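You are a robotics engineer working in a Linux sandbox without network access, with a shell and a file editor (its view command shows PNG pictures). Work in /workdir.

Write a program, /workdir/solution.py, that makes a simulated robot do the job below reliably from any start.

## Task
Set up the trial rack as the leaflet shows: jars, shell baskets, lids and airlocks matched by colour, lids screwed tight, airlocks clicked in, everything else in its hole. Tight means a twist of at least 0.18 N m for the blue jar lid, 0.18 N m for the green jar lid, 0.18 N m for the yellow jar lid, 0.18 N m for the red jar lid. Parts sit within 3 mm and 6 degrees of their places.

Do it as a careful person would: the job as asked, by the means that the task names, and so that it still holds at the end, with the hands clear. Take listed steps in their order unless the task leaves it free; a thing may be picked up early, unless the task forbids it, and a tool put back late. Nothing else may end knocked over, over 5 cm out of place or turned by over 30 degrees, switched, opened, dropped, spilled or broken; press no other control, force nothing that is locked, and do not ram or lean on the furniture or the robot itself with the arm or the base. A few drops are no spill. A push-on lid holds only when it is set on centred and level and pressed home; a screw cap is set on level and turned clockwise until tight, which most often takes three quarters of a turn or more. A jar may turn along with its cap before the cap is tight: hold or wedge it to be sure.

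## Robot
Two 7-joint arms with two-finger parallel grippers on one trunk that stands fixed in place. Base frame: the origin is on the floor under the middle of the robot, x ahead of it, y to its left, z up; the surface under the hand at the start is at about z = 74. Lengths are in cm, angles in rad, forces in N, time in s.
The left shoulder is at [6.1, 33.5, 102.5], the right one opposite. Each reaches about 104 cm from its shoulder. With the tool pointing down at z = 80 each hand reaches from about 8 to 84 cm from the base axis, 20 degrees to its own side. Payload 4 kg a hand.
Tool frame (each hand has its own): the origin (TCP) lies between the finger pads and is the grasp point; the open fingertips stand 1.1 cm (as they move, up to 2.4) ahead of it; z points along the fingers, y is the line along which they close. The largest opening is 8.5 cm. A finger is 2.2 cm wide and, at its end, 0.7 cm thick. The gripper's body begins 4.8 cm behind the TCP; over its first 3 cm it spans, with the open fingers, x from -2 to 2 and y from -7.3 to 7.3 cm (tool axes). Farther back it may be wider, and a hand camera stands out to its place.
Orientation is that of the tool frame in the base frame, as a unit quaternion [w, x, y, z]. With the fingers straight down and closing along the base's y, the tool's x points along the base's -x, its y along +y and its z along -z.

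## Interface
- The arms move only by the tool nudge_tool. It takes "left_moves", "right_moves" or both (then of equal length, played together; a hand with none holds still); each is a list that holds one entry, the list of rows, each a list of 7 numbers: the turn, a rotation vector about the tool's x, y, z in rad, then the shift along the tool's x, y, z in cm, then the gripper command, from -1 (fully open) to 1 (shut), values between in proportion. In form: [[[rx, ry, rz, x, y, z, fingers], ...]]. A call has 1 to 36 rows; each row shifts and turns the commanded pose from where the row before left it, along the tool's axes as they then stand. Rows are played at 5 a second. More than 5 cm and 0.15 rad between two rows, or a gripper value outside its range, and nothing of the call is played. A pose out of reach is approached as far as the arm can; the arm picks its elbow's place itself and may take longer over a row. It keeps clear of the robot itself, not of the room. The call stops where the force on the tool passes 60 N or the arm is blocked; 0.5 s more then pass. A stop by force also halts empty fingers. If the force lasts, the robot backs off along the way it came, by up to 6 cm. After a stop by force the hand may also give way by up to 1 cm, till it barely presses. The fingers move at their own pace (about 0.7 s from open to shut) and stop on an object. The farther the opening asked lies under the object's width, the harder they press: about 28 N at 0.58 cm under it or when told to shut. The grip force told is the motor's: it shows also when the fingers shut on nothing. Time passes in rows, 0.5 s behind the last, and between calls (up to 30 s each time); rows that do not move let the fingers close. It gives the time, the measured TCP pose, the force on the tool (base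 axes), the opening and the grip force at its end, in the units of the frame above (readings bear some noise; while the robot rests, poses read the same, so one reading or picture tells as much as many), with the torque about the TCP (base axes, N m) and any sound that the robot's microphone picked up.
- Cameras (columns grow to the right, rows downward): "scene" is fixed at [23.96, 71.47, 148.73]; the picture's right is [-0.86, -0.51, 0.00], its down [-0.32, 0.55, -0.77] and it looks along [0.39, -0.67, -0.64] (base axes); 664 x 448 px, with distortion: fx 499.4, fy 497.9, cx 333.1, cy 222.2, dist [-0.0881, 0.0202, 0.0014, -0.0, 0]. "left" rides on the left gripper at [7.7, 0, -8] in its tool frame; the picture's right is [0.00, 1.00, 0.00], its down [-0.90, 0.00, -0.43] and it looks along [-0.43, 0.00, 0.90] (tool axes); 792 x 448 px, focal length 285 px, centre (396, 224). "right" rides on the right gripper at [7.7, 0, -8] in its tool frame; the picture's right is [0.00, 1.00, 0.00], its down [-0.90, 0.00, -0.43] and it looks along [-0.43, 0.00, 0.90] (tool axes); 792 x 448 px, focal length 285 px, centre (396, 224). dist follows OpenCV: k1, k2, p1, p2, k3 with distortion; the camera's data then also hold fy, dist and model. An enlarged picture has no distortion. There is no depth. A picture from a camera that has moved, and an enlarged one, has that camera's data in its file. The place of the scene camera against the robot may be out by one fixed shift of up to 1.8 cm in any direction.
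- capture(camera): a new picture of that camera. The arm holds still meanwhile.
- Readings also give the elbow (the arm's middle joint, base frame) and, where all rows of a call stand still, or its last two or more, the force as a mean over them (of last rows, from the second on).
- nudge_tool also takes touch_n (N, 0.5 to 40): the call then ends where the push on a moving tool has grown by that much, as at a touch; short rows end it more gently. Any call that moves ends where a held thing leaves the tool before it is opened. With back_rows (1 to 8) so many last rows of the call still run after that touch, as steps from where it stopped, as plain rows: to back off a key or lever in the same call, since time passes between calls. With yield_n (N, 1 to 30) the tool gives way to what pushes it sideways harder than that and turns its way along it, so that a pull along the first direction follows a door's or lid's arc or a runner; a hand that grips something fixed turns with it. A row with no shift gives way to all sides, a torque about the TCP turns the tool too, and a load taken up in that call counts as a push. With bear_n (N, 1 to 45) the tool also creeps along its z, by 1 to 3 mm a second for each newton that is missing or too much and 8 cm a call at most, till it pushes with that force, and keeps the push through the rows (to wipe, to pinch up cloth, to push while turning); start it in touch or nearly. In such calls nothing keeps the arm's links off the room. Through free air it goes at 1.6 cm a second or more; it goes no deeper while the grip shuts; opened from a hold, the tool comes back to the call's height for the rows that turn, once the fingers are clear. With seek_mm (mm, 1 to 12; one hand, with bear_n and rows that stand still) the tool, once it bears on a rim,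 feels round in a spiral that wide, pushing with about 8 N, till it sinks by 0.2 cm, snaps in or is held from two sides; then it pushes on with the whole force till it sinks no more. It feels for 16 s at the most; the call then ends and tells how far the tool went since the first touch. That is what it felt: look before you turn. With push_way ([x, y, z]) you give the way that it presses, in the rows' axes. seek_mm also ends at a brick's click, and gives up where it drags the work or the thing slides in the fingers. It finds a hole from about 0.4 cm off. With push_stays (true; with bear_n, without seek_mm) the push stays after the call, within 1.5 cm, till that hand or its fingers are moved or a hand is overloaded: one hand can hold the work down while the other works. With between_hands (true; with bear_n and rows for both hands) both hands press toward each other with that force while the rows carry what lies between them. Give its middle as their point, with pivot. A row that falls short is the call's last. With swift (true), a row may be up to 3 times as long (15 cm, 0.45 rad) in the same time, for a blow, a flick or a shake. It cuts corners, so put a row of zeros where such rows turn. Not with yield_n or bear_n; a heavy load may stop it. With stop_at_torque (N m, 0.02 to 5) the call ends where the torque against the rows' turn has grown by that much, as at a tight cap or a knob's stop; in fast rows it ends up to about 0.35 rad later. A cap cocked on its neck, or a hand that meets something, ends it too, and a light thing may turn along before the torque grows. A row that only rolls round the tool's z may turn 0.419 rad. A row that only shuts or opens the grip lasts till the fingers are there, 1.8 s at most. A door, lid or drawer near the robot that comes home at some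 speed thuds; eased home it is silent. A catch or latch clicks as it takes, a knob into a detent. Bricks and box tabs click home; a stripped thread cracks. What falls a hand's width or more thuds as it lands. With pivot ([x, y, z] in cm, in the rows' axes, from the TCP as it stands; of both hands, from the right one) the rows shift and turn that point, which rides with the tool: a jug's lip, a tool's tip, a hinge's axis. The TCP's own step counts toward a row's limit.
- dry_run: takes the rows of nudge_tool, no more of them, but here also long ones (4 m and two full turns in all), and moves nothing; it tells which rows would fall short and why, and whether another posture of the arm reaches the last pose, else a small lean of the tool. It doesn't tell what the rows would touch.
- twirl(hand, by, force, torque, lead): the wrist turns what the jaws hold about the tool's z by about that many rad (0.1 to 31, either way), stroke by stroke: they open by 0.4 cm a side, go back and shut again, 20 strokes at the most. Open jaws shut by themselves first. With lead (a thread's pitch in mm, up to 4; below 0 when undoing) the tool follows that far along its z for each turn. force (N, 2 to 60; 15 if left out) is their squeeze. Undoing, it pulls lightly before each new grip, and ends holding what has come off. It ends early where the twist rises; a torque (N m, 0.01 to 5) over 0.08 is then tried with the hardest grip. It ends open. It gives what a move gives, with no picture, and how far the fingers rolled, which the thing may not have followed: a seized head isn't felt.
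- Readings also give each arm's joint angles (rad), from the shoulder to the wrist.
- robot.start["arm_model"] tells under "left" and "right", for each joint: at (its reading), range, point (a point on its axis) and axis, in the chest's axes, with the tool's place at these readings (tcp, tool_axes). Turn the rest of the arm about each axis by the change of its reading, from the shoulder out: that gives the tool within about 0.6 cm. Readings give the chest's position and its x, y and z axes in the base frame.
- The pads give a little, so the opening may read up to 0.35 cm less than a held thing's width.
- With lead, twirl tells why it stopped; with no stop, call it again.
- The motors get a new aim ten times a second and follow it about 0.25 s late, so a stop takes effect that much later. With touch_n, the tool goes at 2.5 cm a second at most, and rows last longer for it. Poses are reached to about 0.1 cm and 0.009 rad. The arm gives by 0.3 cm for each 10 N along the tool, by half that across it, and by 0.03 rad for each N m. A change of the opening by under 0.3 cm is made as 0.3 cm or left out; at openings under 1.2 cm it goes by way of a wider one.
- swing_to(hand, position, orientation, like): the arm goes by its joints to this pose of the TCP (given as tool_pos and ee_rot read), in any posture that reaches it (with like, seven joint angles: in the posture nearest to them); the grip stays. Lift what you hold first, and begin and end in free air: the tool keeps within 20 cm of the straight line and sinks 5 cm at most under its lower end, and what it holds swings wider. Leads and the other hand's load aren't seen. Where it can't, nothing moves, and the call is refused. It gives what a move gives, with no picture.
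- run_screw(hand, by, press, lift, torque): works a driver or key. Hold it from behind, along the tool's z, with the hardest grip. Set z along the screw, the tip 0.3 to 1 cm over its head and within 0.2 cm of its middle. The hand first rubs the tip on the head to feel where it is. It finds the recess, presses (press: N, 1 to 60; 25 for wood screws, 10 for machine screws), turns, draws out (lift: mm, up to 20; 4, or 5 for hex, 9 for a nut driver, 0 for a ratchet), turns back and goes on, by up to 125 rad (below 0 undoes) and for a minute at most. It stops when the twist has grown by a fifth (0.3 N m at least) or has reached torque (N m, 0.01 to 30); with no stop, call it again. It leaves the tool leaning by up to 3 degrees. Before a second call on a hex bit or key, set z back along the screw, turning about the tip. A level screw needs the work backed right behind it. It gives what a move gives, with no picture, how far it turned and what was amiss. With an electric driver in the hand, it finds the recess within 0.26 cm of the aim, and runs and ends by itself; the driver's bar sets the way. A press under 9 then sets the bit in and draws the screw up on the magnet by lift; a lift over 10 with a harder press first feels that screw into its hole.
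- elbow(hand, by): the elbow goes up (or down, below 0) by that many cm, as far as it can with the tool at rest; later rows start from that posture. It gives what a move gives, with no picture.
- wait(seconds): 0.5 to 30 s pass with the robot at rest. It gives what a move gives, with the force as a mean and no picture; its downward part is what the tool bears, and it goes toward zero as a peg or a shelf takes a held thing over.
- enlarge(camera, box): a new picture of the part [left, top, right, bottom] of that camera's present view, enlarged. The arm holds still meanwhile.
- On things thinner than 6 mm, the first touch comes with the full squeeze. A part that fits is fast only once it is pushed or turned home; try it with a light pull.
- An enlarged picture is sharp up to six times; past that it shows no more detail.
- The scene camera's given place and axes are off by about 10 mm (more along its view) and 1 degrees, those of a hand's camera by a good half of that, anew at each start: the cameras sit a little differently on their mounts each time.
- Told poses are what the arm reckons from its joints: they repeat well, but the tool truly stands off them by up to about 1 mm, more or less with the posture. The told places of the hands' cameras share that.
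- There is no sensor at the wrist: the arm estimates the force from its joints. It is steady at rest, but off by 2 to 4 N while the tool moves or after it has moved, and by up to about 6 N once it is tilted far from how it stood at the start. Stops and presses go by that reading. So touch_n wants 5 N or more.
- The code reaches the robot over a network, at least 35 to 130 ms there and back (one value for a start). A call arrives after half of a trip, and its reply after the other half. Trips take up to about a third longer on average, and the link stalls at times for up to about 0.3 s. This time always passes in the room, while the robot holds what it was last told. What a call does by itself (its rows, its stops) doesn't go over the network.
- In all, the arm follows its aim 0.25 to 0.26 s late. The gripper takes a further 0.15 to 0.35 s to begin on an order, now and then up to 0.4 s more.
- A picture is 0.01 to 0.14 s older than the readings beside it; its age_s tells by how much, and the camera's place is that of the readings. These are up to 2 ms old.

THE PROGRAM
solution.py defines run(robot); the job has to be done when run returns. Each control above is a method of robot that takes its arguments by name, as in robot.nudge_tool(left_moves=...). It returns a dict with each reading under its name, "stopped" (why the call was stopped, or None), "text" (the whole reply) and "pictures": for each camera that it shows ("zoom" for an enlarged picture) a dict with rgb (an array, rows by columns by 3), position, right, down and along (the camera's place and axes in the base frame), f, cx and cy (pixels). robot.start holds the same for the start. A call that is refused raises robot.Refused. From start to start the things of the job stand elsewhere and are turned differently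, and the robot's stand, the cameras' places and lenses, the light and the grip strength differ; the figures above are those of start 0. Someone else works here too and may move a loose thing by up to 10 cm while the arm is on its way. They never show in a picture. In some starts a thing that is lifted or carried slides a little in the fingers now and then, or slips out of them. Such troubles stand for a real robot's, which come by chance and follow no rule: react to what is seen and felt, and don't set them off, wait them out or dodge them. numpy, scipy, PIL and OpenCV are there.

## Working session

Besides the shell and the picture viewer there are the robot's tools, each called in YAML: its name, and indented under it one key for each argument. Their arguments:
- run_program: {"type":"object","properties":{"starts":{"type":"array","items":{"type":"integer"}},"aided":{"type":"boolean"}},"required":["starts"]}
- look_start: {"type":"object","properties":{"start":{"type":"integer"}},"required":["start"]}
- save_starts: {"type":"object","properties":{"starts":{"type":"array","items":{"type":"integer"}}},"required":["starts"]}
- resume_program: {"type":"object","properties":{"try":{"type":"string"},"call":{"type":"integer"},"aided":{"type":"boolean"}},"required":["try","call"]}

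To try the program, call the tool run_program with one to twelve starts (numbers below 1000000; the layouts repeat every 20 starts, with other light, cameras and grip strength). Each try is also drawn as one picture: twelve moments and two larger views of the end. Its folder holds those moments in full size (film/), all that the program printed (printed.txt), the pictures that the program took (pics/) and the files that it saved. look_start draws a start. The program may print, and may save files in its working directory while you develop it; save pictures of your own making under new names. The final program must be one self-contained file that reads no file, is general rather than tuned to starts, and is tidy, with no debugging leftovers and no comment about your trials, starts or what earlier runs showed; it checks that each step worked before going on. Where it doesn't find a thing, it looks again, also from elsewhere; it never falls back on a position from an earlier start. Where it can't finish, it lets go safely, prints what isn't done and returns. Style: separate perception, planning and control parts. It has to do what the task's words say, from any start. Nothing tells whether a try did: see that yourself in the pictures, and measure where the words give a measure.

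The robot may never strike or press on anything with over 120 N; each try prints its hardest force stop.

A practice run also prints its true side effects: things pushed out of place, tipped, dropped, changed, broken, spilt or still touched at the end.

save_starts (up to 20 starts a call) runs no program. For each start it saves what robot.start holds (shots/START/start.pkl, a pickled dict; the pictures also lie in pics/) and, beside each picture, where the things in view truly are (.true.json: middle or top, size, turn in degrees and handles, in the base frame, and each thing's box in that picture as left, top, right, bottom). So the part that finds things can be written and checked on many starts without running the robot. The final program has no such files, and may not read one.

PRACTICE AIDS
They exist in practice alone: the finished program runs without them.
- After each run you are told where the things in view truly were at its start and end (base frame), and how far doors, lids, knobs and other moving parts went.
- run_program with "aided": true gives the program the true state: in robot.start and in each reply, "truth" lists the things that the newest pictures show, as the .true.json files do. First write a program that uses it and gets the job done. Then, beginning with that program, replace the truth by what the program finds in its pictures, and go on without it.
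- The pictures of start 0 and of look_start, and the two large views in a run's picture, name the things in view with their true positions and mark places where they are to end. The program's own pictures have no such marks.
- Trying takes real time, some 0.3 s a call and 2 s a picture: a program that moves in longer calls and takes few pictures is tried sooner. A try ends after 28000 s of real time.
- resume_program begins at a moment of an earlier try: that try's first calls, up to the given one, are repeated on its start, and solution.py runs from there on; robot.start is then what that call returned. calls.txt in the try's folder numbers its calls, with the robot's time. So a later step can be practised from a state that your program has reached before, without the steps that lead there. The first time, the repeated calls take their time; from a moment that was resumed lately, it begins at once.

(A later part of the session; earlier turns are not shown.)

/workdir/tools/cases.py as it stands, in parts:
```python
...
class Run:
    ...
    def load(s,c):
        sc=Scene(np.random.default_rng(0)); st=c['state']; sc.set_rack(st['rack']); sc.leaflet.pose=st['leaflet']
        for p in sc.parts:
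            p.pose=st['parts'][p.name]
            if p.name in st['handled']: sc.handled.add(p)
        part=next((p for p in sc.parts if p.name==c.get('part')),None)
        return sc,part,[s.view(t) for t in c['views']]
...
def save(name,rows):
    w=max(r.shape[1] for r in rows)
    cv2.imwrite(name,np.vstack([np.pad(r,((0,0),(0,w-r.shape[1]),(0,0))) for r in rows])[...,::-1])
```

```bash
cd /workdir; sed -n 312,342p runs/024_start100/calls.txt | tr '\n' ';'; echo; ls runs/024_start100/pics | grep png | awk -F_ '$1>=310 && $1<=342' | tr '\n' ' '; echo; sed -n 346,392p runs/025_start116/calls.txt | tr '\n' ';'; ls runs/025_start116/pics | grep png | awk -F_ '$1>=350 && $1<=392' | tr '\n' ' '; python3 - <<'EOF'
import json,glob
for d,a,b in(('024_start100',310,342),('025_start116',350,392)):
    print()
    for j in sorted(glob.glob(f'/workdir/runs/{d}/pics/*.json')):
        n=int(j.split('/')[-1].split('_')[0])
        if a<=n<=b: print(j.split('/')[-1],json.load(open(j))['position'],end='; ')
EOF
```

```text
312 889.4 s twirl;313 901.4 s twirl;314 902.4 s nudge_tool;315 903.6 s nudge_tool;316 903.7 s capture;317 910.2 s nudge_tool;318 911.0 s nudge_tool;319 913.4 s swing_to;320 920.0 s nudge_tool;321 920.1 s capture;322 921.3 s nudge_tool;323 926.1 s nudge_tool;324 928.0 s nudge_tool;325 932.8 s nudge_tool;326 938.6 s nudge_tool;327 938.7 s capture;328 938.9 s enlarge;329 940.9 s nudge_tool;330 943.7 s nudge_tool;331 944.9 s nudge_tool;332 945.0 s capture;333 945.1 s enlarge;334 947.4 s nudge_tool;335 950.2 s nudge_tool;336 951.0 s nudge_tool;337 951.8 s nudge_tool;338 953.4 s nudge_tool;339 954.2 s nudge_tool;340 955.3 s nudge_tool;341 958.3 s nudge_tool;342 959.9 s nudge_tool;
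311_right.png 312_zoom.png 316_left.png 324_left.png 329_right.png 336_right.png 337_zoom.png 341_right.png 342_zoom.png 
346 1013.6 s nudge_tool;347 1016.7 s nudge_tool;348 1061.2 s twirl;349 1073.3 s twirl;350 1074.6 s nudge_tool;351 1075.8 s nudge_tool;352 1075.8 s capture;353 1082.0 s nudge_tool;354 1082.8 s nudge_tool;355 1085.6 s swing_to;356 1089.6 s nudge_tool;357 1089.7 s capture;358 1090.8 s nudge_tool;359 1094.2 s nudge_tool;360 1095.8 s nudge_tool;361 1101.1 s nudge_tool;362 1105.4 s nudge_tool;363 1105.4 s capture;364 1105.5 s enlarge;365 1107.3 s nudge_tool;366 1109.8 s nudge_tool;367 1110.7 s nudge_tool;368 1110.7 s capture;369 1110.8 s enlarge;370 1112.5 s nudge_tool;371 1115.7 s nudge_tool;372 1117.4 s nudge_tool;373 1118.8 s nudge_tool;374 1120.3 s nudge_tool;375 1121.5 s nudge_tool;376 1121.5 s capture;377 1121.6 s enlarge;378 1126.1 s nudge_tool;379 1131.3 s nudge_tool;380 1135.4 s nudge_tool;381 1135.5 s capture;382 1136.3 s nudge_tool;383 1139.7 s nudge_tool;384 1141.5 s nudge_tool;385 1146.6 s nudge_tool;386 1150.9 s nudge_tool;387 1150.9 s capture;388 1151.0 s enlarge;389 1152.7 s nudge_tool;390 1152.8 s capture;391 1152.9 s enlarge;392 1154.5 s nudge_tool;354_right.png 355_zoom.png 359_right.png 367_right.png 372_left.png 379_left.png 380_zoom.png 385_left.png 386_zoom.png 390_right.png 
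311_right.json [69.49, -2.61, 99.9]; 312_zoom.json [60.3, 32.89, 115.37]; 316_left.json [67.65, -9.58, 99.61]; 324_left.json [64.74, -7.69, 99.74]; 329_right.json [55.04, -42.1, 95.9]; 336_right.json [69.57, -11.2, 98.12]; 337_zoom.json [60.44, 24.3, 115.44]; 341_right.json [69.5, -11.09, 98.02]; 342_zoom.json [60.43, 24.32, 115.44]; 
354_right.json [47.87, -7.62, 100.04]; 355_zoom.json [65.43, 10.73, 110.91]; 359_right.json [57.22, -4.97, 100.05]; 367_right.json [53.48, -21.71, 99.41]; 372_left.json [19.4, 9.61, 96.23]; 379_left.json [50.86, -26.65, 100.12]; 380_zoom.json [24.36, -16.99, 111.02]; 385_left.json [50.74, -26.55, 102.21]; 386_zoom.json [24.37, -17.0, 111.02]; 390_right.json [57.2, -13.37, 99.92]; 
```

```bash
cd /workdir; grep -h twirl runs/021_start80/dev.txt | cut -c1-420; python3 - <<'EOF'
import pickle
C=pickle.load(open('/workdir/runs/021_start80/cases.pkl','rb'))
print(C[-1]['truth'].get('blue jar lid'),C[-1]['truth'].get('green jar lid'),C[-1]['truth'].get('green airlock'))
EOF
```

```text
[202 528s]   call twirl left {'hand': 'left', 'by': 12, 'force': 15, 'torque': 0.35, 'lead': 3.0} [61.9, 7.7, 85.66] F [0.6, -0.4, -1.2] T [0.01, -0.13, -0.1] o 6.72 ['fingers rolled: 9.128', 'strokes: 6', 'stopped: the twist at the wrist rose to the torque asked for']
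[203 540s]   call twirl left {'hand': 'left', 'by': 12, 'force': 15, 'torque': 0.35, 'lead': 3.0} [61.95, 7.72, 85.68] F [-0.1, 0.0, -0.6] T [-0.16, -0.2, -0.1] o 6.67 ['fingers rolled: 0.035', 'strokes: 2', 'stopped: the twist at the wrist rose to the torque asked for']
[229 650s]   call twirl left {'hand': 'left', 'by': 12, 'force': 15, 'torque': 0.35, 'lead': 3.0} [61.92, -0.67, 85.65] F [-0.3, -0.5, 0.1] T [0.11, -0.28, -0.11] o 6.67 ['fingers rolled: 9.128', 'strokes: 6', 'stopped: the twist at the wrist rose to the torque asked for']
[230 662s]   call twirl left {'hand': 'left', 'by': 12, 'force': 15, 'torque': 0.35, 'lead': 3.0} [61.94, -0.75, 85.7] F [0.0, 0.4, -1.1] T [-0.15, -0.24, 0.08] o 6.72 ['fingers rolled: 0.035', 'strokes: 2', 'stopped: the twist at the wrist rose to the torque asked for']
[258 767s]   call twirl right {'hand': 'right', 'by': 12, 'force': 15, 'torque': 0.35, 'lead': 3.0} [61.95, -9.2, 85.71] F [-0.2, 1.4, 0.6] T [-0.02, -0.19, 0.14] o 6.72 ['fingers rolled: 9.442', 'strokes: 5', 'stopped: the twist at the wrist rose to the torque asked for']
[259 779s]   call twirl right {'hand': 'right', 'by': 12, 'force': 15, 'torque': 0.35, 'lead': 3.0} [61.96, -9.16, 85.76] F [-1.1, 0.6, -0.8] T [-0.06, -0.3, 0.02] o 6.67 ['fingers rolled: 0.035', 'strokes: 2', 'stopped: the twist at the wrist rose to the torque asked for']
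[287 890s]   call twirl right {'hand': 'right', 'by': 12, 'force': 15, 'torque': 0.35, 'lead': 3.0} [61.93, -17.84, 85.71] F [0.1, 1.5, -1.3] T [-0.24, 0.06, 0.08] o 6.72 ['fingers rolled: 9.18', 'strokes: 5', 'stopped: the twist at the wrist rose to the torque asked for']
[288 902s]   call twirl right {'hand': 'right', 'by': 12, 'force': 15, 'torque': 0.35, 'lead': 3.0} [61.96, -17.9, 85.78] F [0.5, -0.3, 0.5] T [0.15, 0.06, 0.11] o 6.65 ['fingers rolled: 0.035', 'strokes: 2', 'stopped: the twist at the wrist rose to the torque asked for']
{'name': 'blue jar lid', 'centre': [62.0, 7.8, 84.4], 'size': [5.4, 5.4, 3.8], 'yaw': -123.0, 'tilt': 0, 'foot_top_z': [82.5, 86.3]} {'name': 'green jar lid', 'centre': [62.0, -0.8, 84.4], 'size': [5.4, 5.4, 3.8], 'yaw': 1.0, 'tilt': 0, 'foot_top_z': [82.5, 86.3]} {'name': 'green airlock', 'centre': [62.0, -0.8, 88.4], 'size': [3.0, 3.0, 6.2], 'yaw': -156.0, 'tilt': 0, 'foot_top_z': [85.3, 91.5]}
```

```bash
cd /workdir; grep -h twirl runs/01[6-9]*/dev.txt runs/021*/dev.txt | sed -E "s/.*fingers rolled: ([-0-9.]+)', 'strokes: ([0-9]+)', '?(.*)/\1 \2 \3/" | python3 -c "
import sys,collections
a=[];b=[];c=collections.Counter()
for l in sys.stdin:
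    r,s,why=l.split(' ',2); c[why.strip()[:80]]+=1
    (a if float(r)>3 else b).append(round(float(r),2))
print(sorted(collections.Counter(round(x,1) for x in a).items())); print(sorted(collections.Counter(b).items())); print(c)
"; cd tools; ./py t_rackmove.py 025_start136 021_start74 2>&1 | cut -c1-1500; cat exp_lid.py | head -40
```

```text
[(8.9, 4), (9.1, 14), (9.2, 12), (9.3, 24), (9.4, 13), (9.5, 7), (9.6, 12)]
[(0.02, 1), (0.04, 72), (0.05, 9), (0.14, 3), (0.16, 1)]
Counter({"stopped: the twist at the wrist rose to the torque asked for']": 172})
025_start136 050:0.1 058:0.0 065:0.1 074:0.1 081:0.0 088:0.0 094:-0.1 101:-0.1 108:-0.1 131:-0.0 133:-0.0 135:0.0 137:0.0 139:-0.1 141:0.1 145:0.0 147:-0.0 153:0.2 156:-0.1 167:-0.0 170:-0.0 172:0.0 174:0.1 176:-0.0 178:0.1 184:0.0 186:0.0 190:-0.0 192:0.1 194:-0.0 214:0.1 221:0.1 227:0.1 241:-0.0 247:0.0 255:0.4 261:-0.0 268:0.0 275:0.1 282:-0.0 288:-0.0 301:0.0 320:0.0 326:0.0 332:0.1 340:-0.7 345:-0.7 352:-0.7 358:-0.7 363:-0.6 371:-0.8 376:-0.8 382:-0.8 389:-0.8 396:-0.8 404:-0.8 422:-0.8 427:-0.7 435:-0.8 446:-0.7 454:-0.7 466:-0.7 474:-0.7 481:-0.7 488:-0.8 496:-0.8 507:-0.9 515:-0.8 523:-0.8 529:-0.8 535:-0.8 547:-0.7 555:-0.8 568:-0.8 573:-0.8 602:-0.8 610:-0.8 616:-0.7 622:-0.4 628:-0.4 633:-0.8 635:-0.9 639:-0.7 641:-1.0 643:-0.7 648:-0.7 650:-0.6 657:-0.4 659:-0.8
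['294', '295', '323', '324', '354', '355', '383', '384']
021_start74 053:-0.0 061:0.0 068:0.1 084:0.1 091:0.0 104:-0.1 111:0.2 131:0.1 146:0.1 153:0.1 159:-0.1 165:0.1 172:0.1 184:-0.0 191:-0.1 203:-0.1 206:-0.2 213:-0.1 225:0.1 231:0.1 239:0.1 247:-0.1 257:-0.1 263:-0.3 269:-0.2 277:-0.6 289:-0.6 295:-0.5 303:-0.5 311:-0.5 314:-0.5 327:-0.7 332:-0.4 351:-0.7 360:-0.8 367:-0.6 373:-0.6 382:-0.6 393:-0.5 398:-0.5 428:-0.5 438:-0.5 449:-0.6 451:-0.7 455:-0.6 457:-0.8 459:-0.5 464:-0.5 466:-0.5 470:-0.6 472:-0.3 474:-0.7 518:-0.7 524:-0.6 536:-0.6 543:-0.5 555:-0.6 560:-0.6 590:-0.6 598:-0.5 609:-0.4 615:-0.3 620:-0.6 623:-0.7 629:-0.8 631:-0.5 636:-0.4 638:-0.5 644:-0.4 646:-0.6
['205', '206', '232', '233', '263', '264', '290', '291']
def resumed(robot):
    job=_restore(robot,'/workdir/runs/011_start0/state_231.pkl'); sc=job.scene; H=job.handler; B=job.body
    P={p.name:p for p in sc.parts}
    def yaw(lid):
        B.picture(H.hand); _p('   TRUTH',_S['truth'].get(_tname(lid)))
    lid=P['green lid']; job.advance([lid])
    lean=next(s for s in job.planner.screwings(lid) if not s.upright)
    H.screw_down(lid,lean); yaw(lid)
    for name in ('green lid','blue lid'):
        lid=P[name]; H.withdraw()
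        H._reach(lid,next(job.planner.screwings(lid)).pick); yaw(lid)
        for t in ((0.18,0.27,0.35) if name=='green lid' else (0.18,0.27,0.35,0.45,0.6,0.8,1.1,1.5)):
            B.twirl(H.hand,1.5,t); yaw(lid)
        if name=='green lid':
            for t in (0.1,0.18,0.25,0.35):
                B.twirl(H.hand,-0.4,t); yaw(lid)
        B.stay(H.hand,6.3); B.rise(H.hand,8)
```

```bash
cd /workdir; for f in $(grep -l "TRUTH" runs/*/dev.txt); do echo $f; grep -E "twirl|TRUTH" $f | sed -E "s/'hand': '[a-z]+', //; s/'size'.*'yaw'/yaw/; s/'lead': [-0-9.]+//" | cut -c1-250; done | head -70
```

```text
runs/012_start0/dev.txt
[48 732s]    TRUTH {'name': 'green jar lid', 'centre': [62.0, -0.7, 84.4], yaw: 5.0, 'tilt': 0, 'foot_top_z': [82.5, 86.4]}
[54 748s]    TRUTH {'name': 'green jar lid', 'centre': [62.0, -0.7, 84.4], yaw: 5.0, 'tilt': 0, 'foot_top_z': [82.5, 86.4]}
[55 760s]   call twirl left {'by': 1.5, 'force': 15, 'torque': 0.18, } [61.92, -0.65, 85.45] F [-0.4, 1.1, -0.5] T [-0.18, -0.21, 0.05] o 6.69 ['fingers rolled: 0.035', 'strokes: 2', 'stopped: the twist at the wrist rose to the torque asked for']
[56 760s]    TRUTH {'name': 'green jar lid', 'centre': [62.0, -0.7, 84.4], yaw: 0.0, 'tilt': 0, 'foot_top_z': [82.5, 86.3]}
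[57 772s]   call twirl left {'by': 1.5, 'force': 15, 'torque': 0.27, } [61.89, -0.7, 85.5] F [-0.6, 1.7, 1.0] T [-0.35, -0.21, 0.02] o 6.71 ['fingers rolled: 0.157', 'strokes: 2', 'stopped: the twist at the wrist rose to the torque asked for']
[58 772s]    TRUTH {'name': 'green jar lid', 'centre': [61.9, -0.7, 84.4], yaw: 0.0, 'tilt': 0, 'foot_top_z': [82.5, 86.3]}
[59 784s]   call twirl left {'by': 1.5, 'force': 15, 'torque': 0.35, } [61.92, -0.73, 85.51] F [0.4, 2.0, -0.3] T [-0.37, -0.13, 0.11] o 6.71 ['fingers rolled: 0.035', 'strokes: 2', 'stopped: the twist at the wrist rose to the torque asked for']
[60 784s]    TRUTH {'name': 'green jar lid', 'centre': [61.9, -0.7, 84.4], yaw: 1.0, 'tilt': 0, 'foot_top_z': [82.5, 86.3]}
[61 797s]   call twirl left {'by': -0.4, 'force': 15, 'torque': 0.1, } [61.92, -0.76, 85.56] F [-1.1, 2.0, -0.4] T [-0.27, -0.3, 0.02] o 6.71 ['fingers rolled: -0.035', 'strokes: 2', 'stopped: the twist at the wrist rose to the torque asked for']
[62 797s]    TRUTH {'name': 'green jar lid', 'centre': [61.9, -0.8, 84.4], yaw: 10.0, 'tilt': 0, 'foot_top_z': [82.5, 86.4]}
[63 810s]   call twirl left {'by': -0.4, 'force': 15, 'torque': 0.18, } [61.96, -0.74, 85.61] F [-0.5, 0.8, -0.5] T [-0.18, -0.17, 0.11] o 6.71 ['fingers rolled: -0.105', 'strokes: 2', 'stopped: the twist at the wrist rose to the torque asked for']
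[64 810s]    TRUTH {'name': 'green jar lid', 'centre': [62.0, -0.8, 84.4], yaw: 20.0, 'tilt': 0, 'foot_top_z': [82.5, 86.4]}
[65 816s]   call twirl left {'by': -0.4, 'force': 15, 'torque': 0.25, } [61.92, -0.72, 85.64] F [-0.7, 2.1, -0.4] T [-0.35, -0.21, 0.04] o 6.8 ['fingers rolled: -0.401', 'strokes: 1']
[66 816s]    TRUTH {'name': 'green jar lid', 'centre': [62.0, -0.7, 84.5], yaw: 42.0, 'tilt': 0, 'foot_top_z': [82.5, 86.4]}
[67 822s]   call twirl left {'by': -0.4, 'force': 15, 'torque': 0.35, } [61.94, -0.72, 85.65] F [1.1, 1.4, -0.5] T [-0.22, -0.03, -0.06] o 6.8 ['fingers rolled: -0.401', 'strokes: 1']
[68 822s]    TRUTH {'name': 'green jar lid', 'centre': [62.0, -0.7, 84.5], yaw: 65.0, 'tilt': 0, 'foot_top_z': [82.6, 86.4]}
[78 843s]    TRUTH {'name': 'blue jar lid', 'centre': [61.9, 7.7, 84.4], yaw: -122.0, 'tilt': 0, 'foot_top_z': [82.5, 86.3]}
[79 855s]   call twirl left {'by': 1.5, 'force': 15, 'torque': 0.18, } [61.86, 7.77, 85.46] F [-1.3, 1.4, -0.1] T [-0.28, -0.32, -0.04] o 6.75 ['fingers rolled: 0.035', 'strokes: 2', 'stopped: the twist at the wrist rose to the torque asked for']
[80 855s]    TRUTH {'name': 'blue jar lid', 'centre': [62.0, 7.7, 84.4], yaw: -123.0, 'tilt': 0, 'foot_top_z': [82.5, 86.3]}
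[81 867s]   call twirl left {'by': 1.5, 'force': 15, 'torque': 0.27, } [61.92, 7.83, 85.48] F [-0.2, -0.1, 0.5] T [0.01, -0.26, -0.07] o 6.71 ['fingers rolled: 0.035', 'strokes: 2', 'stopped: the twist at the wrist rose to the torque asked for']
[82 867s]    TRUTH {'name': 'blue jar lid', 'centre': [61.9, 7.7, 84.4], yaw: -124.0, 'tilt': 0, 'foot_top_z': [82.5, 86.3]}
[83 879s]   call twirl left {'by': 1.5, 'force': 15, 'torque': 0.35, } [61.9, 7.99, 85.54] F [0.1, 0.8, 0.2] T [-0.1, -0.24, -0.08] o 6.71 ['fingers rolled: 0.14', 'strokes: 2', 'stopped: the twist at the wrist rose to the torque asked for']
[84 879s]    TRUTH {'name': 'blue jar lid', 'centre': [61.9, 7.7, 84.4], yaw: -124.0, 'tilt': 0, 'foot_top_z': [82.5, 86.3]}
[85 892s]   call twirl left {'by': 1.5, 'force': 15, 'torque': 0.45, } [61.94, 8.02, 85.59] F [-0.2, 1.9, 1.7] T [-0.33, -0.12, -0.07] o 6.69 ['fingers rolled: 0.035', 'strokes: 2', 'stopped: the twist at the wrist rose to the torque asked for']
[86 892s]    TRUTH {'name': 'blue jar lid', 'centre': [61.9, 7.8, 84.4], yaw: -122.0, 'tilt': 0, 'foot_top_z': [82.5, 86.3]}
[87 905s]   call twirl left {'by': 1.5, 'force': 15, 'torque': 0.6, } [62.02, 8.05, 85.65] F [-1.2, 1.9, 0.0] T [-0.47, -0.36, 0.01] o 6.71 ['fingers rolled: 0.192', 'strokes: 2', 'stopped: the twist at the wrist rose to the torque asked for']
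[88 905s]    TRUTH {'name': 'blue jar lid', 'centre': [61.9, 7.8, 84.4], yaw: -122.0, 'tilt': 0, 'foot_top_z': [82.5, 86.3]}
[89 914s]   call twirl left {'by': 1.5, 'force': 15, 'torque': 0.8, } [62.26, 7.66, 85.72] F [0.3, 2.1, -0.7] T [-0.37, -0.1, 0.06] o 6.75 ['fingers rolled: 1.501', 'strokes: 2']
[90 914s]    TRUTH {'name': 'blue jar lid', 'centre': [62.0, 7.8, 84.4], yaw: -126.0, 'tilt': 0, 'foot_top_z': [82.5, 86.3]}
[91 937s]   call twirl left {'by': 1.5, 'force': 15, 'torque': 1.1, } [62.12, 7.76, 85.8] F [-0.1, 1.6, -0.3] T [-0.36, -0.18, -0.08] o 6.71 ['fingers rolled: 1.501', 'strokes: 2']
[92 937s]    TRUTH {'name': 'blue jar lid', 'centre': [62.0, 7.8, 84.4], yaw: -126.0, 'tilt': 0, 'foot_top_z': [82.5, 86.3]}
[93 952s]   call twirl left {'by': 1.5, 'force': 15, 'torque': 1.5, } [62.02, 7.76, 85.83] F [-0.9, 1.3, 0.7] T [-0.22, -0.4, 0.15] o 6.8 ['fingers rolled: 1.501', 'strokes: 2']
[94 952s]    TRUTH {'name': 'blue jar lid', 'centre': [62.0, 7.7, 84.4], yaw: -126.0, 'tilt': 0, 'foot_top_z': [82.5, 86.3]}
```

```bash
cd /workdir; python3 - <<'EOF'
import json,glob,numpy as np,cv2
from PIL import Image
d='/workdir/runs/025_start113'
js=sorted(glob.glob(d+'/pics/*.json'),key=lambda s:int(s.split('/')[-1].split('_')[0]))[-22:]
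M=np.array([49.6,-7.6,75.7]); tiles=[]
for j in js:
    c=json.load(open(j)); im=np.array(Image.open(j[:-5]+'.png').convert('RGB'))
    side=np.sign(c['position'][0]-M[0])
    ys,zs=np.meshgrid(np.linspace(2.8,-2.8,168)*-side,np.linspace(6.4,1.8,138))
    P=np.stack([np.full_like(ys,M[0]+.3*side),M[1]+ys,M[2]+zs],-1)-c['position']
    z=P@c['along']
    if z.min()<1: continue
    u=(P@c['right'])/z*c['f']+c['cx']; v=(P@c['down'])/z*c['f']+c['cy']
    if u.min()<0 or v.min()<0 or u.max()>im.shape[1] or v.max()>im.shape[0]: continue
    t=cv2.remap(im,u.astype('f4'),v.astype('f4'),cv2.INTER_CUBIC); cv2.putText(t,'front' if side<0 else 'back',(2,12),0,.4,(0,255,255)); tiles.append(t)
tiles=tiles[:14]+[tiles[0]*0]*(14-len(tiles))
Image.fromarray(np.vstack([np.hstack(tiles[:7]),np.hstack(tiles[7:14])])).save('/tmp/mk.png')
EOF
```

```text
(no output)
```

View /tmp/mk.png

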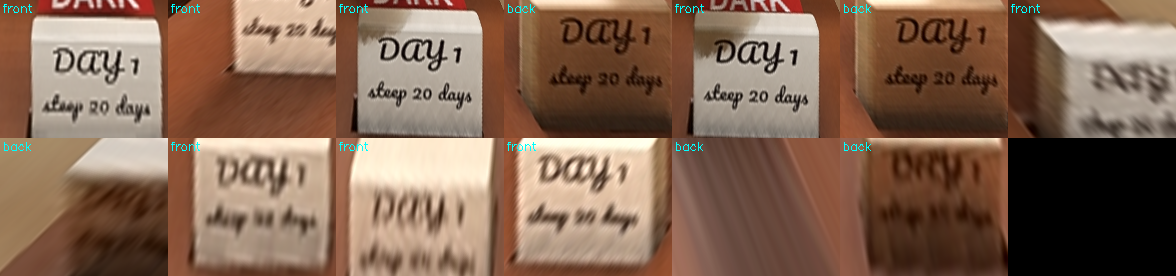

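```bash
cd /workdir && wc -l solution.py && ls runs | tail -30 && for d in runs/025_start*; do cmp solution.py $d/solution.py && echo same $d; done; ls src tools; cp solution.py /tmp/solution_24of24.py; rm -rf /tmp/src_24of24; cp -r src /tmp/src_24of24
```

```text
2219 solution.py
021_start92
021_start93
021_start96
021_start98
022_start81
023_start74
024_start100
024_start101
024_start102
024_start103
024_start104
024_start105
024_start106
024_start107
024_start108
024_start109
024_start110
024_start111
025_start112
025_start113
025_start114
025_start115
025_start116
025_start117
025_start118
025_start119
025_start132
025_start133
025_start134
025_start136
same runs/025_start112
same runs/025_start113
same runs/025_start114
same runs/025_start115
same runs/025_start116
same runs/025_start117
same runs/025_start118
same runs/025_start119
same runs/025_start132
same runs/025_start133
same runs/025_start134
same runs/025_start136
src:
00_head.py
20_models.py
30_perception.py
40_kinematics.py
50_planning.py
60_control.py
70_job.py

tools:
b_held.py
b_slip.py
ba.py
build.py
cases.py
colstat.py
data.py
dev.py
ed.py
endview.py
exp2.py
exp3.py
exp4.py
exp_base.py
exp_lid.py
exp_rig.py
gaps.py
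lab.py
lib.py
mont.py
prof.py
py
r_swing.py
stop.py
t_find.py
t_held.py
t_lab.py
t_leaf.py
t_mk.py
t_mk2.py
t_ov.py
t_plan.py
t_rack.py
t_rackmove.py
t_reach.py
t_ref.py
t_smoke.py
```

```bash
cd /workdir && sed -n 1,420p solution.py
```

```text
"""Sets up the trial rack as its leaflet shows.

Sections: geometry, models of the things, perception, kinematics, planning, control, the job.
Lengths are in cm and angles in rad; poses are 4 x 4 matrices in the base frame unless named otherwise.
"""
import contextlib
import copy
import functools
import itertools
from collections import Counter
from dataclasses import dataclass, replace

import cv2
import numpy as np
from scipy import ndimage
from scipy.spatial.transform import Rotation

# ======================================================================================================
# Geometry
# ======================================================================================================

X, Y, Z = np.eye(3)
HANDS = ("left", "right")
SIDE = {"left": 1.0, "right": -1.0}
TOOL_DOWN = np.diag([-1.0, 1.0, -1.0])


def other_hand(hand):
    return HANDS[1 - HANDS.index(hand)]


def unit(v):
    return v / np.maximum(np.linalg.norm(v, axis=-1, keepdims=True), 1e-12)


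def combinations(*choices):
    """A row for each way to take one value from each of the choices."""
    return np.array(list(itertools.product(*choices)))


def wrap(angle):
    return (angle + np.pi) % (2 * np.pi) - np.pi


def turn(rotvec):
    return Rotation.from_rotvec(rotvec).as_matrix()


def rotvec_of(rot):
    return Rotation.from_matrix(rot).as_rotvec()


def pose(position=(0, 0, 0), rot=np.eye(3)):
    position, rot = np.asarray(position, float), np.asarray(rot, float)
    out = np.zeros(np.broadcast_shapes(position.shape[:-1], rot.shape[:-2]) + (4, 4))
    out[..., :3, :3], out[..., :3, 3], out[..., 3, 3] = rot, position, 1
    return out


def inverse(frame):
    rot = np.swapaxes(frame[..., :3, :3], -1, -2)
    return pose(-(rot @ frame[..., :3, 3:])[..., 0], rot)


def apply(frame, points):
    """Points (n, 3) of one frame or of a stack of frames, in the outer frame."""
    return np.asarray(points, float) @ np.swapaxes(frame[..., :3, :3], -1, -2) + frame[..., None, :3, 3]


def shifted(frame, by):
    out = np.array(frame, float)
    out[..., :3, 3] += by
    return out


def moved(frame, twist, about):
    """A pose, or a stack of poses, after a shift twist[:3] and a turn twist[3:] about a point of its own frame."""
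    rot = turn(twist[..., 3:]) @ frame[..., :3, :3]
    return pose(frame[..., :3, 3] + twist[..., :3] + (frame[..., :3, :3] - rot) @ about, rot)


def twist_between(old, new, about):
    return np.r_[apply(new, [about])[0] - apply(old, [about])[0], rotvec_of(new[:3, :3] @ old[:3, :3].T)]


def swing(a, b):
    """Rotation vector of the shortest turn from direction a to direction b."""
    axis = np.cross(a, b)
    size = np.linalg.norm(axis, axis=-1, keepdims=True)
    return unit(axis + 1e-9 * X) * np.arctan2(size, np.sum(a * b, axis=-1, keepdims=True))


def angle_between(a, b):
    return float(np.arccos(np.clip(unit(a) @ unit(b), -1, 1)))


def spun(frame, angles):
    """A stack of poses: the frame turned about its own z axis by each of the angles."""
    return frame @ pose(rot=turn(np.outer(angles, Z)))


def tool_rot(yaw, lean=(0, 0, 0)):
    """Tool pointing down, turned by yaw about the vertical, then leant by a rotation vector."""
    return turn(lean) @ turn(np.multiply.outer(yaw, Z)) @ TOOL_DOWN


def poses_along(positions, rots, step, roll):
    """Even steps of a motion whose positions and rotations are functions of a share from 0 to 1."""
    probe = np.linspace(0, 1, 13)
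    shifts = np.linalg.norm(np.diff(positions(probe), axis=0), axis=1)
    turns = np.linalg.norm(rotvec_of(np.swapaxes(rots(probe)[:-1], 1, 2) @ rots(probe)[1:]), axis=1)
    count = int(np.ceil(12 * max(shifts.max() / step, turns.max() / roll, 1e-6)))
    shares = np.arange(1, count + 1) / count
    return pose(positions(shares), rots(shares))


def line(start, end, step=3.5, roll=0.12):
    """Poses on the straight way from one pose to another, without the first."""
    shift, rotvec = end[:3, 3] - start[:3, 3], rotvec_of(end[:3, :3] @ start[:3, :3].T)
    return poses_along(lambda share: start[:3, 3] + np.outer(share, shift),
                       lambda share: turn(np.outer(share, rotvec)) @ start[:3, :3], step, roll)


def level_lines(start, end, rider, step=3.5, roll=0.13):
    """Like line, but the rider (axes that are fixed in the moving frame) yaws about the vertical and leans no more
    than at the ends. Gives the way with the shorter yaw, then the one that yaws the other way round."""
    ends = np.array([start[:3, :3], end[:3, :3]]) @ rider
    leans = swing(Z, ends[:, :, 2])
    first, last = rotvec_of(turn(-leans) @ ends)[:, 2]
    shift, short = end[:3, 3] - start[:3, 3], wrap(last - first)
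    for yaw in (short, short - np.copysign(2 * np.pi, short)):
        if abs(yaw) < 5.7:
            yield poses_along(lambda share: start[:3, 3] + np.outer(share, shift),
                              lambda share: (turn(leans[0] + np.outer(share, leans[1] - leans[0]))
                                             @ turn(np.outer(first + share * yaw, Z)) @ rider.T), step, roll)

# ======================================================================================================
# Models of the things
# ======================================================================================================

COLOURS = ("blue", "green", "yellow", "red")

# What a pixel can be taken for. HIDDEN pixels tell nothing.
WOOD, BLUE, GREEN, YELLOW, RED, PINK, ORANGE, AMBER, PALE, WHITE, BLACK, ROSY, HIDDEN = range(13)
# Further paints of a model's faces. OWN stands for the colour that tells a thing from the others of its kind.
CREAM, MESH, GLASS, PLAIN, NOT_WHITE, ANY, OWN = range(13, 20)
COLOUR_LABEL = dict(zip(COLOURS, (BLUE, GREEN, YELLOW, RED)))


@dataclass
class Edges:
    """Points on a model's visible edges, each with the edge's way, the way into its painted side and that paint."""
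    points: np.ndarray
    along: np.ndarray
    inward: np.ndarray
    paints: np.ndarray

    def only(self, keep):
        return Edges(self.points[keep], self.along[keep], self.inward[keep], self.paints[keep])

    @staticmethod
    def joined(parts):
        return Edges(*map(np.concatenate, zip(*(vars(part).values() for part in parts))))

    @staticmethod
    def rectangle(middle, half, paint):
        """The sides of a level rectangle, given by its middle and half its size."""
        sides = []
        for out, along in ((X, Y), (-X, Y), (Y, X), (-Y, X)):
            length = along[:2] @ half - 0.25
            places = np.linspace(-length, length, 2 + int(length * 3))
            points = middle + out * abs(out[:2] @ half) + np.outer(places, along)
            sides.append(Edges(points, np.tile(along, (len(places), 1)),
                               np.tile(-out, (len(places), 1)), np.full(len(places), paint)))
        return Edges.joined(sides)


def disc(radius, z, paint=ANY):
    return radius, radius, radius, z, paint


def box_distance(points, low, high):
    excess = np.maximum(low - points, points - high)
    return np.linalg.norm(np.maximum(excess, 0), axis=-1) + np.minimum(excess.max(-1), 0)


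class Shape:
    """A solid made of rings about its z axis, from its foot up.

    A ring is a rounded rectangle: half its length, half its width, its corner radius, its height, and the
    paint of the face that leads from it to the next ring.
    """

    CELL, REACH = 0.05, 4.0
    SPACING = 0.19              # of the points on its edges
    SLIVER = 0.009              # a face that looks narrower than this angle has no edges that can be told apart

    def __init__(self, *rings, lines=(), patches=220):
        rings = np.array([disc(0, rings[0][3], rings[0][4]), *rings, disc(0, rings[-1][3])], float)
        self.height = rings[:, 3].max()
        self.lines = [line % (len(rings) - 1) for line in lines]
        self.paints = rings[:-1, 4].astype(int)
        cores = rings[:, :2] - rings[:, 2:3]
        signs, angles = self._outline(cores.any())
        self.outward = np.c_[np.cos(angles), np.sin(angles), 0 * angles]
        self.vertices = rings[:, 2, None, None] * self.outward + rings[:, 3, None, None] * Z
        self.vertices[..., :2] += cores[:, None] * signs
        self.slopes = np.diff(self.vertices, axis=0)
        around = np.linalg.norm(self.vertices - np.roll(self.vertices, 1, axis=1), axis=-1).cumsum(1)
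        self.spaced = np.diff(around // self.SPACING, prepend=-1) > 0
        self.normals = unit(self.slopes[..., 2:] * self.outward - np.sum(self.slopes * self.outward, -1)[..., None] * Z)
        self.middle = self.height / 2 * Z
        self.radius = np.linalg.norm(self.vertices - self.middle, axis=-1).max()
        self.skin = np.unique(self.vertices[:, ::2].reshape(-1, 3).round(2), axis=0)
        self._scatter_patches(patches)
        self.tables = [(core, self._distance_table(rings[1:-1][np.all(np.isclose(cores[1:-1], core), 1)]))
                       for core in np.unique(cores[1:-1].round(6), axis=0)]

    @staticmethod
    def _outline(has_flats):
        if not has_flats:
            return np.zeros((48, 2)), np.linspace(0, 2 * np.pi, 48, endpoint=False)
        signs = np.r_[np.c_[np.ones(8), np.linspace(-0.85, 0.85, 8)], np.ones((6, 2))]
        angles = np.r_[np.zeros(8), np.linspace(0, np.pi / 2, 6)]
        quarters = np.arange(4) * np.pi / 2
        return (np.concatenate([signs @ turn(q * Z)[:2, :2].T for q in quarters]),
                np.concatenate([angles + q for q in quarters]))

    def _scatter_patches(self, count):
        """Small patches of equal area that cover the painted faces."""
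        sides = np.roll(self.vertices, -1, axis=1) - self.vertices
        areas = np.linalg.norm(np.cross(self.slopes, (sides[1:] + sides[:-1]) / 2), axis=-1)
        areas[self.paints == ANY] = 0
        shares = (np.arange(count) + 0.5) / count
        face, place = np.unravel_index(np.searchsorted(np.cumsum(areas) / areas.sum(), shares), areas.shape)
        low, high = (np.linalg.norm(sides[face + k, place], axis=1) ** 2 for k in (0, 1))
        up, around = (np.arange(count) * step % 1 for step in (0.618034, 0.754878))
        up = (up * (np.sqrt(low) + np.sqrt(high)) / (np.sqrt(low) + np.sqrt(low + up * (high - low)) + 1e-9))[:, None]
        self.patches = (self.vertices[face, place] + up * self.slopes[face, place]
                        + around[:, None] * ((1 - up) * sides[face, place] + up * sides[face + 1, place]))
        self.patch_normals = self.normals[face, place] * areas.sum() / count
        self.patch_paints = self.paints[face]

    def _distance_table(self, rings):
        """By height and by distance from the rectangle that these rings' corners are rounded about."""
        profile = np.r_[[[0, rings[0, 3]]], rings[:, 2:4], [[0, rings[-1, 3]]]] + [0, self.REACH]
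        inside = np.zeros((int((self.height + 2 * self.REACH) / self.CELL),
                           int((profile[:, 0].max() + self.REACH) / self.CELL)), np.uint8)
        cv2.fillPoly(inside, [(profile / self.CELL).round().astype(np.int32)], 1)
        to_inside, to_outside = ndimage.distance_transform_edt(1 - inside), ndimage.distance_transform_edt(inside)
        return self.CELL * (to_inside - to_outside + inside)

    def distance(self, points):
        """From the surface, below zero inside; it levels off at REACH."""
        distances = []
        for core, table in self.tables:
            out = np.linalg.norm(np.maximum(np.abs(points[..., :2]) - core, 0), axis=-1)
            rows = np.clip((points[..., 2] + self.REACH) / self.CELL + 0.5, 0, table.shape[0] - 1)
            distances.append(table[rows.astype(int), np.minimum(out / self.CELL + 0.5, table.shape[1] - 1).astype(int)])
        return functools.reduce(np.minimum, distances)

    def edges(self, eye):
        """Outlines, creases and borders between paints, as seen from a point in the shape's own frame."""
        facing = np.sum(self.normals * (eye - self.vertices[:-1]), -1)
        lengths = np.linalg.norm(self.slopes, axis=-1)
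        seen, found = facing > 0, []
        sliver = seen & (lengths > 0.5) & (lengths * facing / np.sum((eye - self.vertices[:-1]) ** 2, -1) < self.SLIVER)
        for face, paint in enumerate(self.paints):
            if paint in (ANY, MESH):
                continue
            for ring, other, way in ((face, face - 1, 1), (face + 1, face + 1, -1)):
                if 0 <= other < len(self.paints):
                    border = ~seen[other] | (self.paints[other] != paint)
                    sharp = np.sum(self.normals[face] * self.normals[other], 1) < 0.5
                    crease = (way > 0) & (sharp | (ring in self.lines))
                    on = seen[face] & ~sliver[face] & ~sliver[other] & (border | crease) & self.spaced[ring]
                    found.append(Edges(self.vertices[ring, on], np.cross(Z, self.outward[on]),
                                       way * self.slopes[face, on], np.where(border, paint, ANY)[on]))
                    if paint == GLASS:
                        found[-1] = found[-1].only(found[-1].paints == GLASS)
            for place in np.flatnonzero(seen[face] != np.roll(seen[face], -1)):
                pair = [place, (place + 1) % seen.shape[1]]
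                blend = facing[face, pair[::-1]] * [1, -1] / np.diff(facing[face, pair])
                foot, slope, normal = (blend @ part[face, pair] for part in (self.vertices, self.slopes, self.normals))
                count = int(np.linalg.norm(np.cross(slope, unit(eye - foot))) / self.SPACING)
                found.append(Edges(foot + np.outer((np.arange(count) + 0.5) / max(count, 1), slope),
                                   np.tile(slope, (count, 1)), np.tile(-normal, (count, 1)), np.full(count, paint)))
        edges = Edges.joined(found)
        return edges.only(~self.hides(edges.points, eye, -0.07))

    def hides(self, points, eye, margin):
        """Whether the lines of sight to the points pass nearer to the shape than the margin."""
        ways = unit(eye - points)
        nearest = np.sum((self.middle - points) * ways, 1)
        steps = np.maximum(nearest[:, None] + np.linspace(-self.radius, self.radius, 40), 0)
        return self.distance(points[:, None] + steps[..., None] * ways[:, None]).min(1) < margin


@dataclass(frozen=True)
class Grip:
    """Where the pads may take a part."""
    height: float               # of the middle of their contact, over the part's foot
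    overlap: float              # by which the fingertips pass that middle
    width: float
    cost: float = 0
    quarters: tuple = None      # quarter turns about the part at which the pads meet flats; None if it is round there


@dataclass(frozen=True, eq=False)
class Kind:
    """A kind of part: its shape, where it is gripped, and how high its foot is over the rack's top."""
    name: str
    shape: Shape
    grips: tuple
    entry: float                # where it first meets what takes it
    seat: float                 # where it comes to rest
    likeness: int = 0           # in how many ways, turned about its axis, it goes there; 0 if it is round
    reversed_about: float = 0   # its colours look the same when it is turned end for end about this height
    push: float = 0             # force that it needs to click in
    askew: float = 0.01         # by what angle it may lean towards a pad when it is gripped


FLATS = (0, 1, 2, 3)
JAR = Kind("jar", Shape(
    (2.2, 2.2, 0.88, 0, GLASS), (2.5, 2.5, 1.18, 0.3, GLASS), (2.52, 2.52, 1.2, 2.8, OWN),
    (2.52, 2.52, 1.2, 5.6, GLASS), (2.5, 2.5, 1.18, 6.0, GLASS), (2.2, 2.2, 0.88, 6.3, GLASS),
    disc(2.15, 6.3, GLASS), disc(2.15, 8.0), patches=400),
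    grips=(Grip(4.7, 1.3, 5.0, 0, FLATS), Grip(5.2, 0.8, 5.0, 0.4, FLATS), Grip(7.2, 0.8, 4.3, 1.5),
           Grip(7.7, 0.8, 4.3, 2), Grip(2.5, 1.0, 5.0, 3, FLATS)),
    entry=0.0, seat=-2.2, likeness=4, reversed_about=4.2)
BASKET = Kind("basket", Shape(
    disc(1.4, 0), disc(1.7, 0.3), disc(1.7, 0.6, MESH), disc(1.7, 5.4), disc(1.7, 5.8, OWN), disc(2.2, 5.8, OWN),
    disc(2.2, 7.2, OWN), disc(1.55, 7.2)),
    grips=(Grip(6.6, 0.75, 4.4), Grip(2.6, 1.0, 3.4, 3)), entry=5.8, seat=0.0)
LID = Kind("lid", Shape(
    disc(2.7, 0, OWN), disc(2.7, 3.1, OWN), disc(1.1, 3.1, BLACK), disc(1.1, 3.8, BLACK)),
    grips=(Grip(2.0, 1.0, 5.4), Grip(2.4, 0.7, 5.4, 0.5), Grip(1.2, 0.8, 5.4, 3)), entry=7.2, seat=5.25)
AIRLOCK = Kind("airlock", Shape(
    disc(0.38, 0, OWN), disc(0.5, 0.12, OWN), disc(0.5, 1.0, OWN), disc(0.8, 1.0, OWN), disc(0.8, 1.7, GLASS),
    disc(1.0, 1.7, GLASS), disc(1.4, 2.15, GLASS), disc(1.4, 5.0, OWN), disc(1.48, 5.0, OWN), disc(1.48, 6.0, OWN),
    disc(1.33, 6.2, OWN)),
    grips=(Grip(5.4, 1.4, 3.0), Grip(5.2, 0.8, 3.0, 0.3), Grip(3.2, 0.8, 2.8, 3)), entry=8.4, seat=7.4, push=25,
    askew=0.04)
FUNNEL = Kind("funnel", Shape(
    disc(0.55, 0, OWN), disc(0.55, 2.0, OWN), disc(0.9, 2.0, OWN), disc(0.9, 2.3, OWN), disc(2.6, 4.7, OWN),
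    disc(2.6, 5.8, OWN), disc(2.42, 5.8, OWN), lines=[-1]),
    grips=(Grip(5.25, 0.9, 5.2), Grip(5.25, 0.3, 5.2, 2.5), Grip(1.0, 0.6, 1.1, 3)), entry=0.0, seat=-2.0)
BOTTLE = Kind("bottle", Shape(
    disc(1.8, 0, OWN), disc(2.1, 0.3, OWN), disc(2.1, 3.0, CREAM), disc(2.1, 5.8, OWN), disc(2.1, 6.4, OWN),
    disc(1.0, 8.0, PALE), disc(1.18, 8.0, PALE), disc(1.18, 9.5, PALE)),
    grips=(Grip(5.2, 1.2, 4.2), Grip(5.6, 0.8, 4.2, 0.4), Grip(8.8, 0.7, 2.4, 1.5), Grip(2.5, 1.0, 4.2, 3)),
    entry=0.0, seat=-2.2)
MARKER = Kind("marker", Shape(
    (0.22, 2.13, 0.09, 0, CREAM), (0.3, 2.21, 0.17, 0.08, CREAM), (0.3, 2.21, 0.17, 5.92, OWN),
    (0.22, 2.13, 0.09, 6.0, OWN)),
    grips=(Grip(4.8, 1.2, 4.5, 0, (0, 2)), Grip(5.0, 1.0, 0.6, 1.0, (1, 3)), Grip(4.8, 0.25, 4.5, 1.5, (0, 2))),
    entry=0.0, seat=-2.2, likeness=1)
CUP = Kind("cup", Shape(
    disc(1.45, 0, OWN), disc(1.7, 0.25, OWN), disc(1.7, 4.55, OWN), disc(1.45, 4.55, OWN), lines=[-1]),
    grips=(Grip(3.8, 1.0, 3.4), Grip(4.0, 0.7, 3.4, 0.4), Grip(1.6, 0.8, 3.4, 3)),
    entry=0.0, seat=-2.2, reversed_about=2.3)

STEPS = ((JAR,), (BASKET,), (LID,), (AIRLOCK,), (FUNNEL, BOTTLE), (MARKER, CUP))       # the leaflet's order
STANDS_ON = {BASKET: JAR, LID: BASKET, AIRLOCK: LID}
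LID_TIGHT_SEAT, THREAD_PITCH, LID_TORQUE = 4.6, 0.3, 0.35


def block(half_length, half_width, corner, height):
    return Shape((half_length, half_width, corner, 0, WOOD), (half_length, half_width, corner, height, WOOD))


class Leaflet:
    """The leaflet's front, which leans back. Its origin is the middle of its foot; it faces -x."""

    HALF_WIDTH, HEIGHT, LEAN = 21.2, 30.2, 0.53
    middle = np.array([0, 0, 4.0])

    def __init__(self):
        across, up = (part.ravel() for part in np.meshgrid(np.arange(-25, 25.1, 2.0), np.arange(-3, 30, 2.0)))
        inside = (np.abs(across) < self.HALF_WIDTH) & (up > 0)
        self.patches, self.patch_paints = np.c_[0 * up, across, up], np.where(inside, PALE, NOT_WHITE)
        self.patch_normals = np.outer(np.where(inside, 4.0, 10.0), -X)
        front = Edges.rectangle(0 * X, (self.HEIGHT / 2, self.HALF_WIDTH), PALE)
        upright = turn(np.pi / 2 * Y).T
        self.borders = Edges(front.points @ upright + self.HEIGHT / 2 * Z, front.along @ upright,
                             front.inward @ upright, front.paints)

    def edges(self, eye):
        return self.borders

    def distance(self, points):
        """From the leaflet and the prop behind it."""
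        return box_distance(points, np.array([0, -self.HALF_WIDTH, -20]), np.array([25, self.HALF_WIDTH, self.HEIGHT]))


class Rack:
    """The rack on its board. Its origin is the middle of its top; the jars' pockets lie towards +x."""

    HALF = np.array([7.5, 17.5])
    TOP, BOARD, TABLE = 77.9, 74.9, 74.0
    middle = np.zeros(3)
    POCKETS = {colour: np.array([3.0, 12.75 - 8.5 * k, 0]) for k, colour in enumerate(COLOURS)}
    HOLES = {kind: np.array([-4.4, 13.0 - 8.5 * k, 0]) for k, kind in enumerate((BOTTLE, FUNNEL, CUP, MARKER))}
    BOARD_CORNERS = np.array([[-22, -44, -9], [10, 44, BOARD - TOP]])
    MARKER_STAND = np.array([-15, 4, BOARD - TOP])
    RING_STAND = block(1.2, 1.2, 1.2, 1.3)
    FIXTURES = (((0, 0), block(*HALF, 0.1, TOP - BOARD)), (MARKER_STAND[:2], block(1.1, 2.9, 0.1, 1.4)),
                *zip(((-15, -4), (-4, 23), (4, 39), (-4, -39), (4, -39)), [RING_STAND] * 5))
    LABEL_OFFSET, LABEL_HALF = np.array([-3.57, 0, 0]), np.array([0.7, 2.8])

    def __init__(self):
        borders = [Edges.rectangle(0 * X, self.HALF, ANY), Edges.rectangle(self.HOLES[MARKER], (0.35, 2.35), ANY)]
        patches = []
        for colour, pocket in self.POCKETS.items():
            label, paint = pocket + self.LABEL_OFFSET, COLOUR_LABEL[colour]
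            borders += [Edges.rectangle(pocket, (2.59, 2.59), ANY), Edges.rectangle(label, self.LABEL_HALF, paint)]
            for across in (-2.3, 0, 2.3):
                patches += [(*(label + [along, across, 0]), paint) for along in (-0.45, 0.45)]
                patches += [(*(label + [-1.3, across, 0]), PLAIN), (*(pocket + [across / 2, across / 2, -2.2]), paint),
                            (*(label + [across / 4, 3.6, 0]), PLAIN), (*(label + [across / 4, -3.6, 0]), PLAIN)]
```

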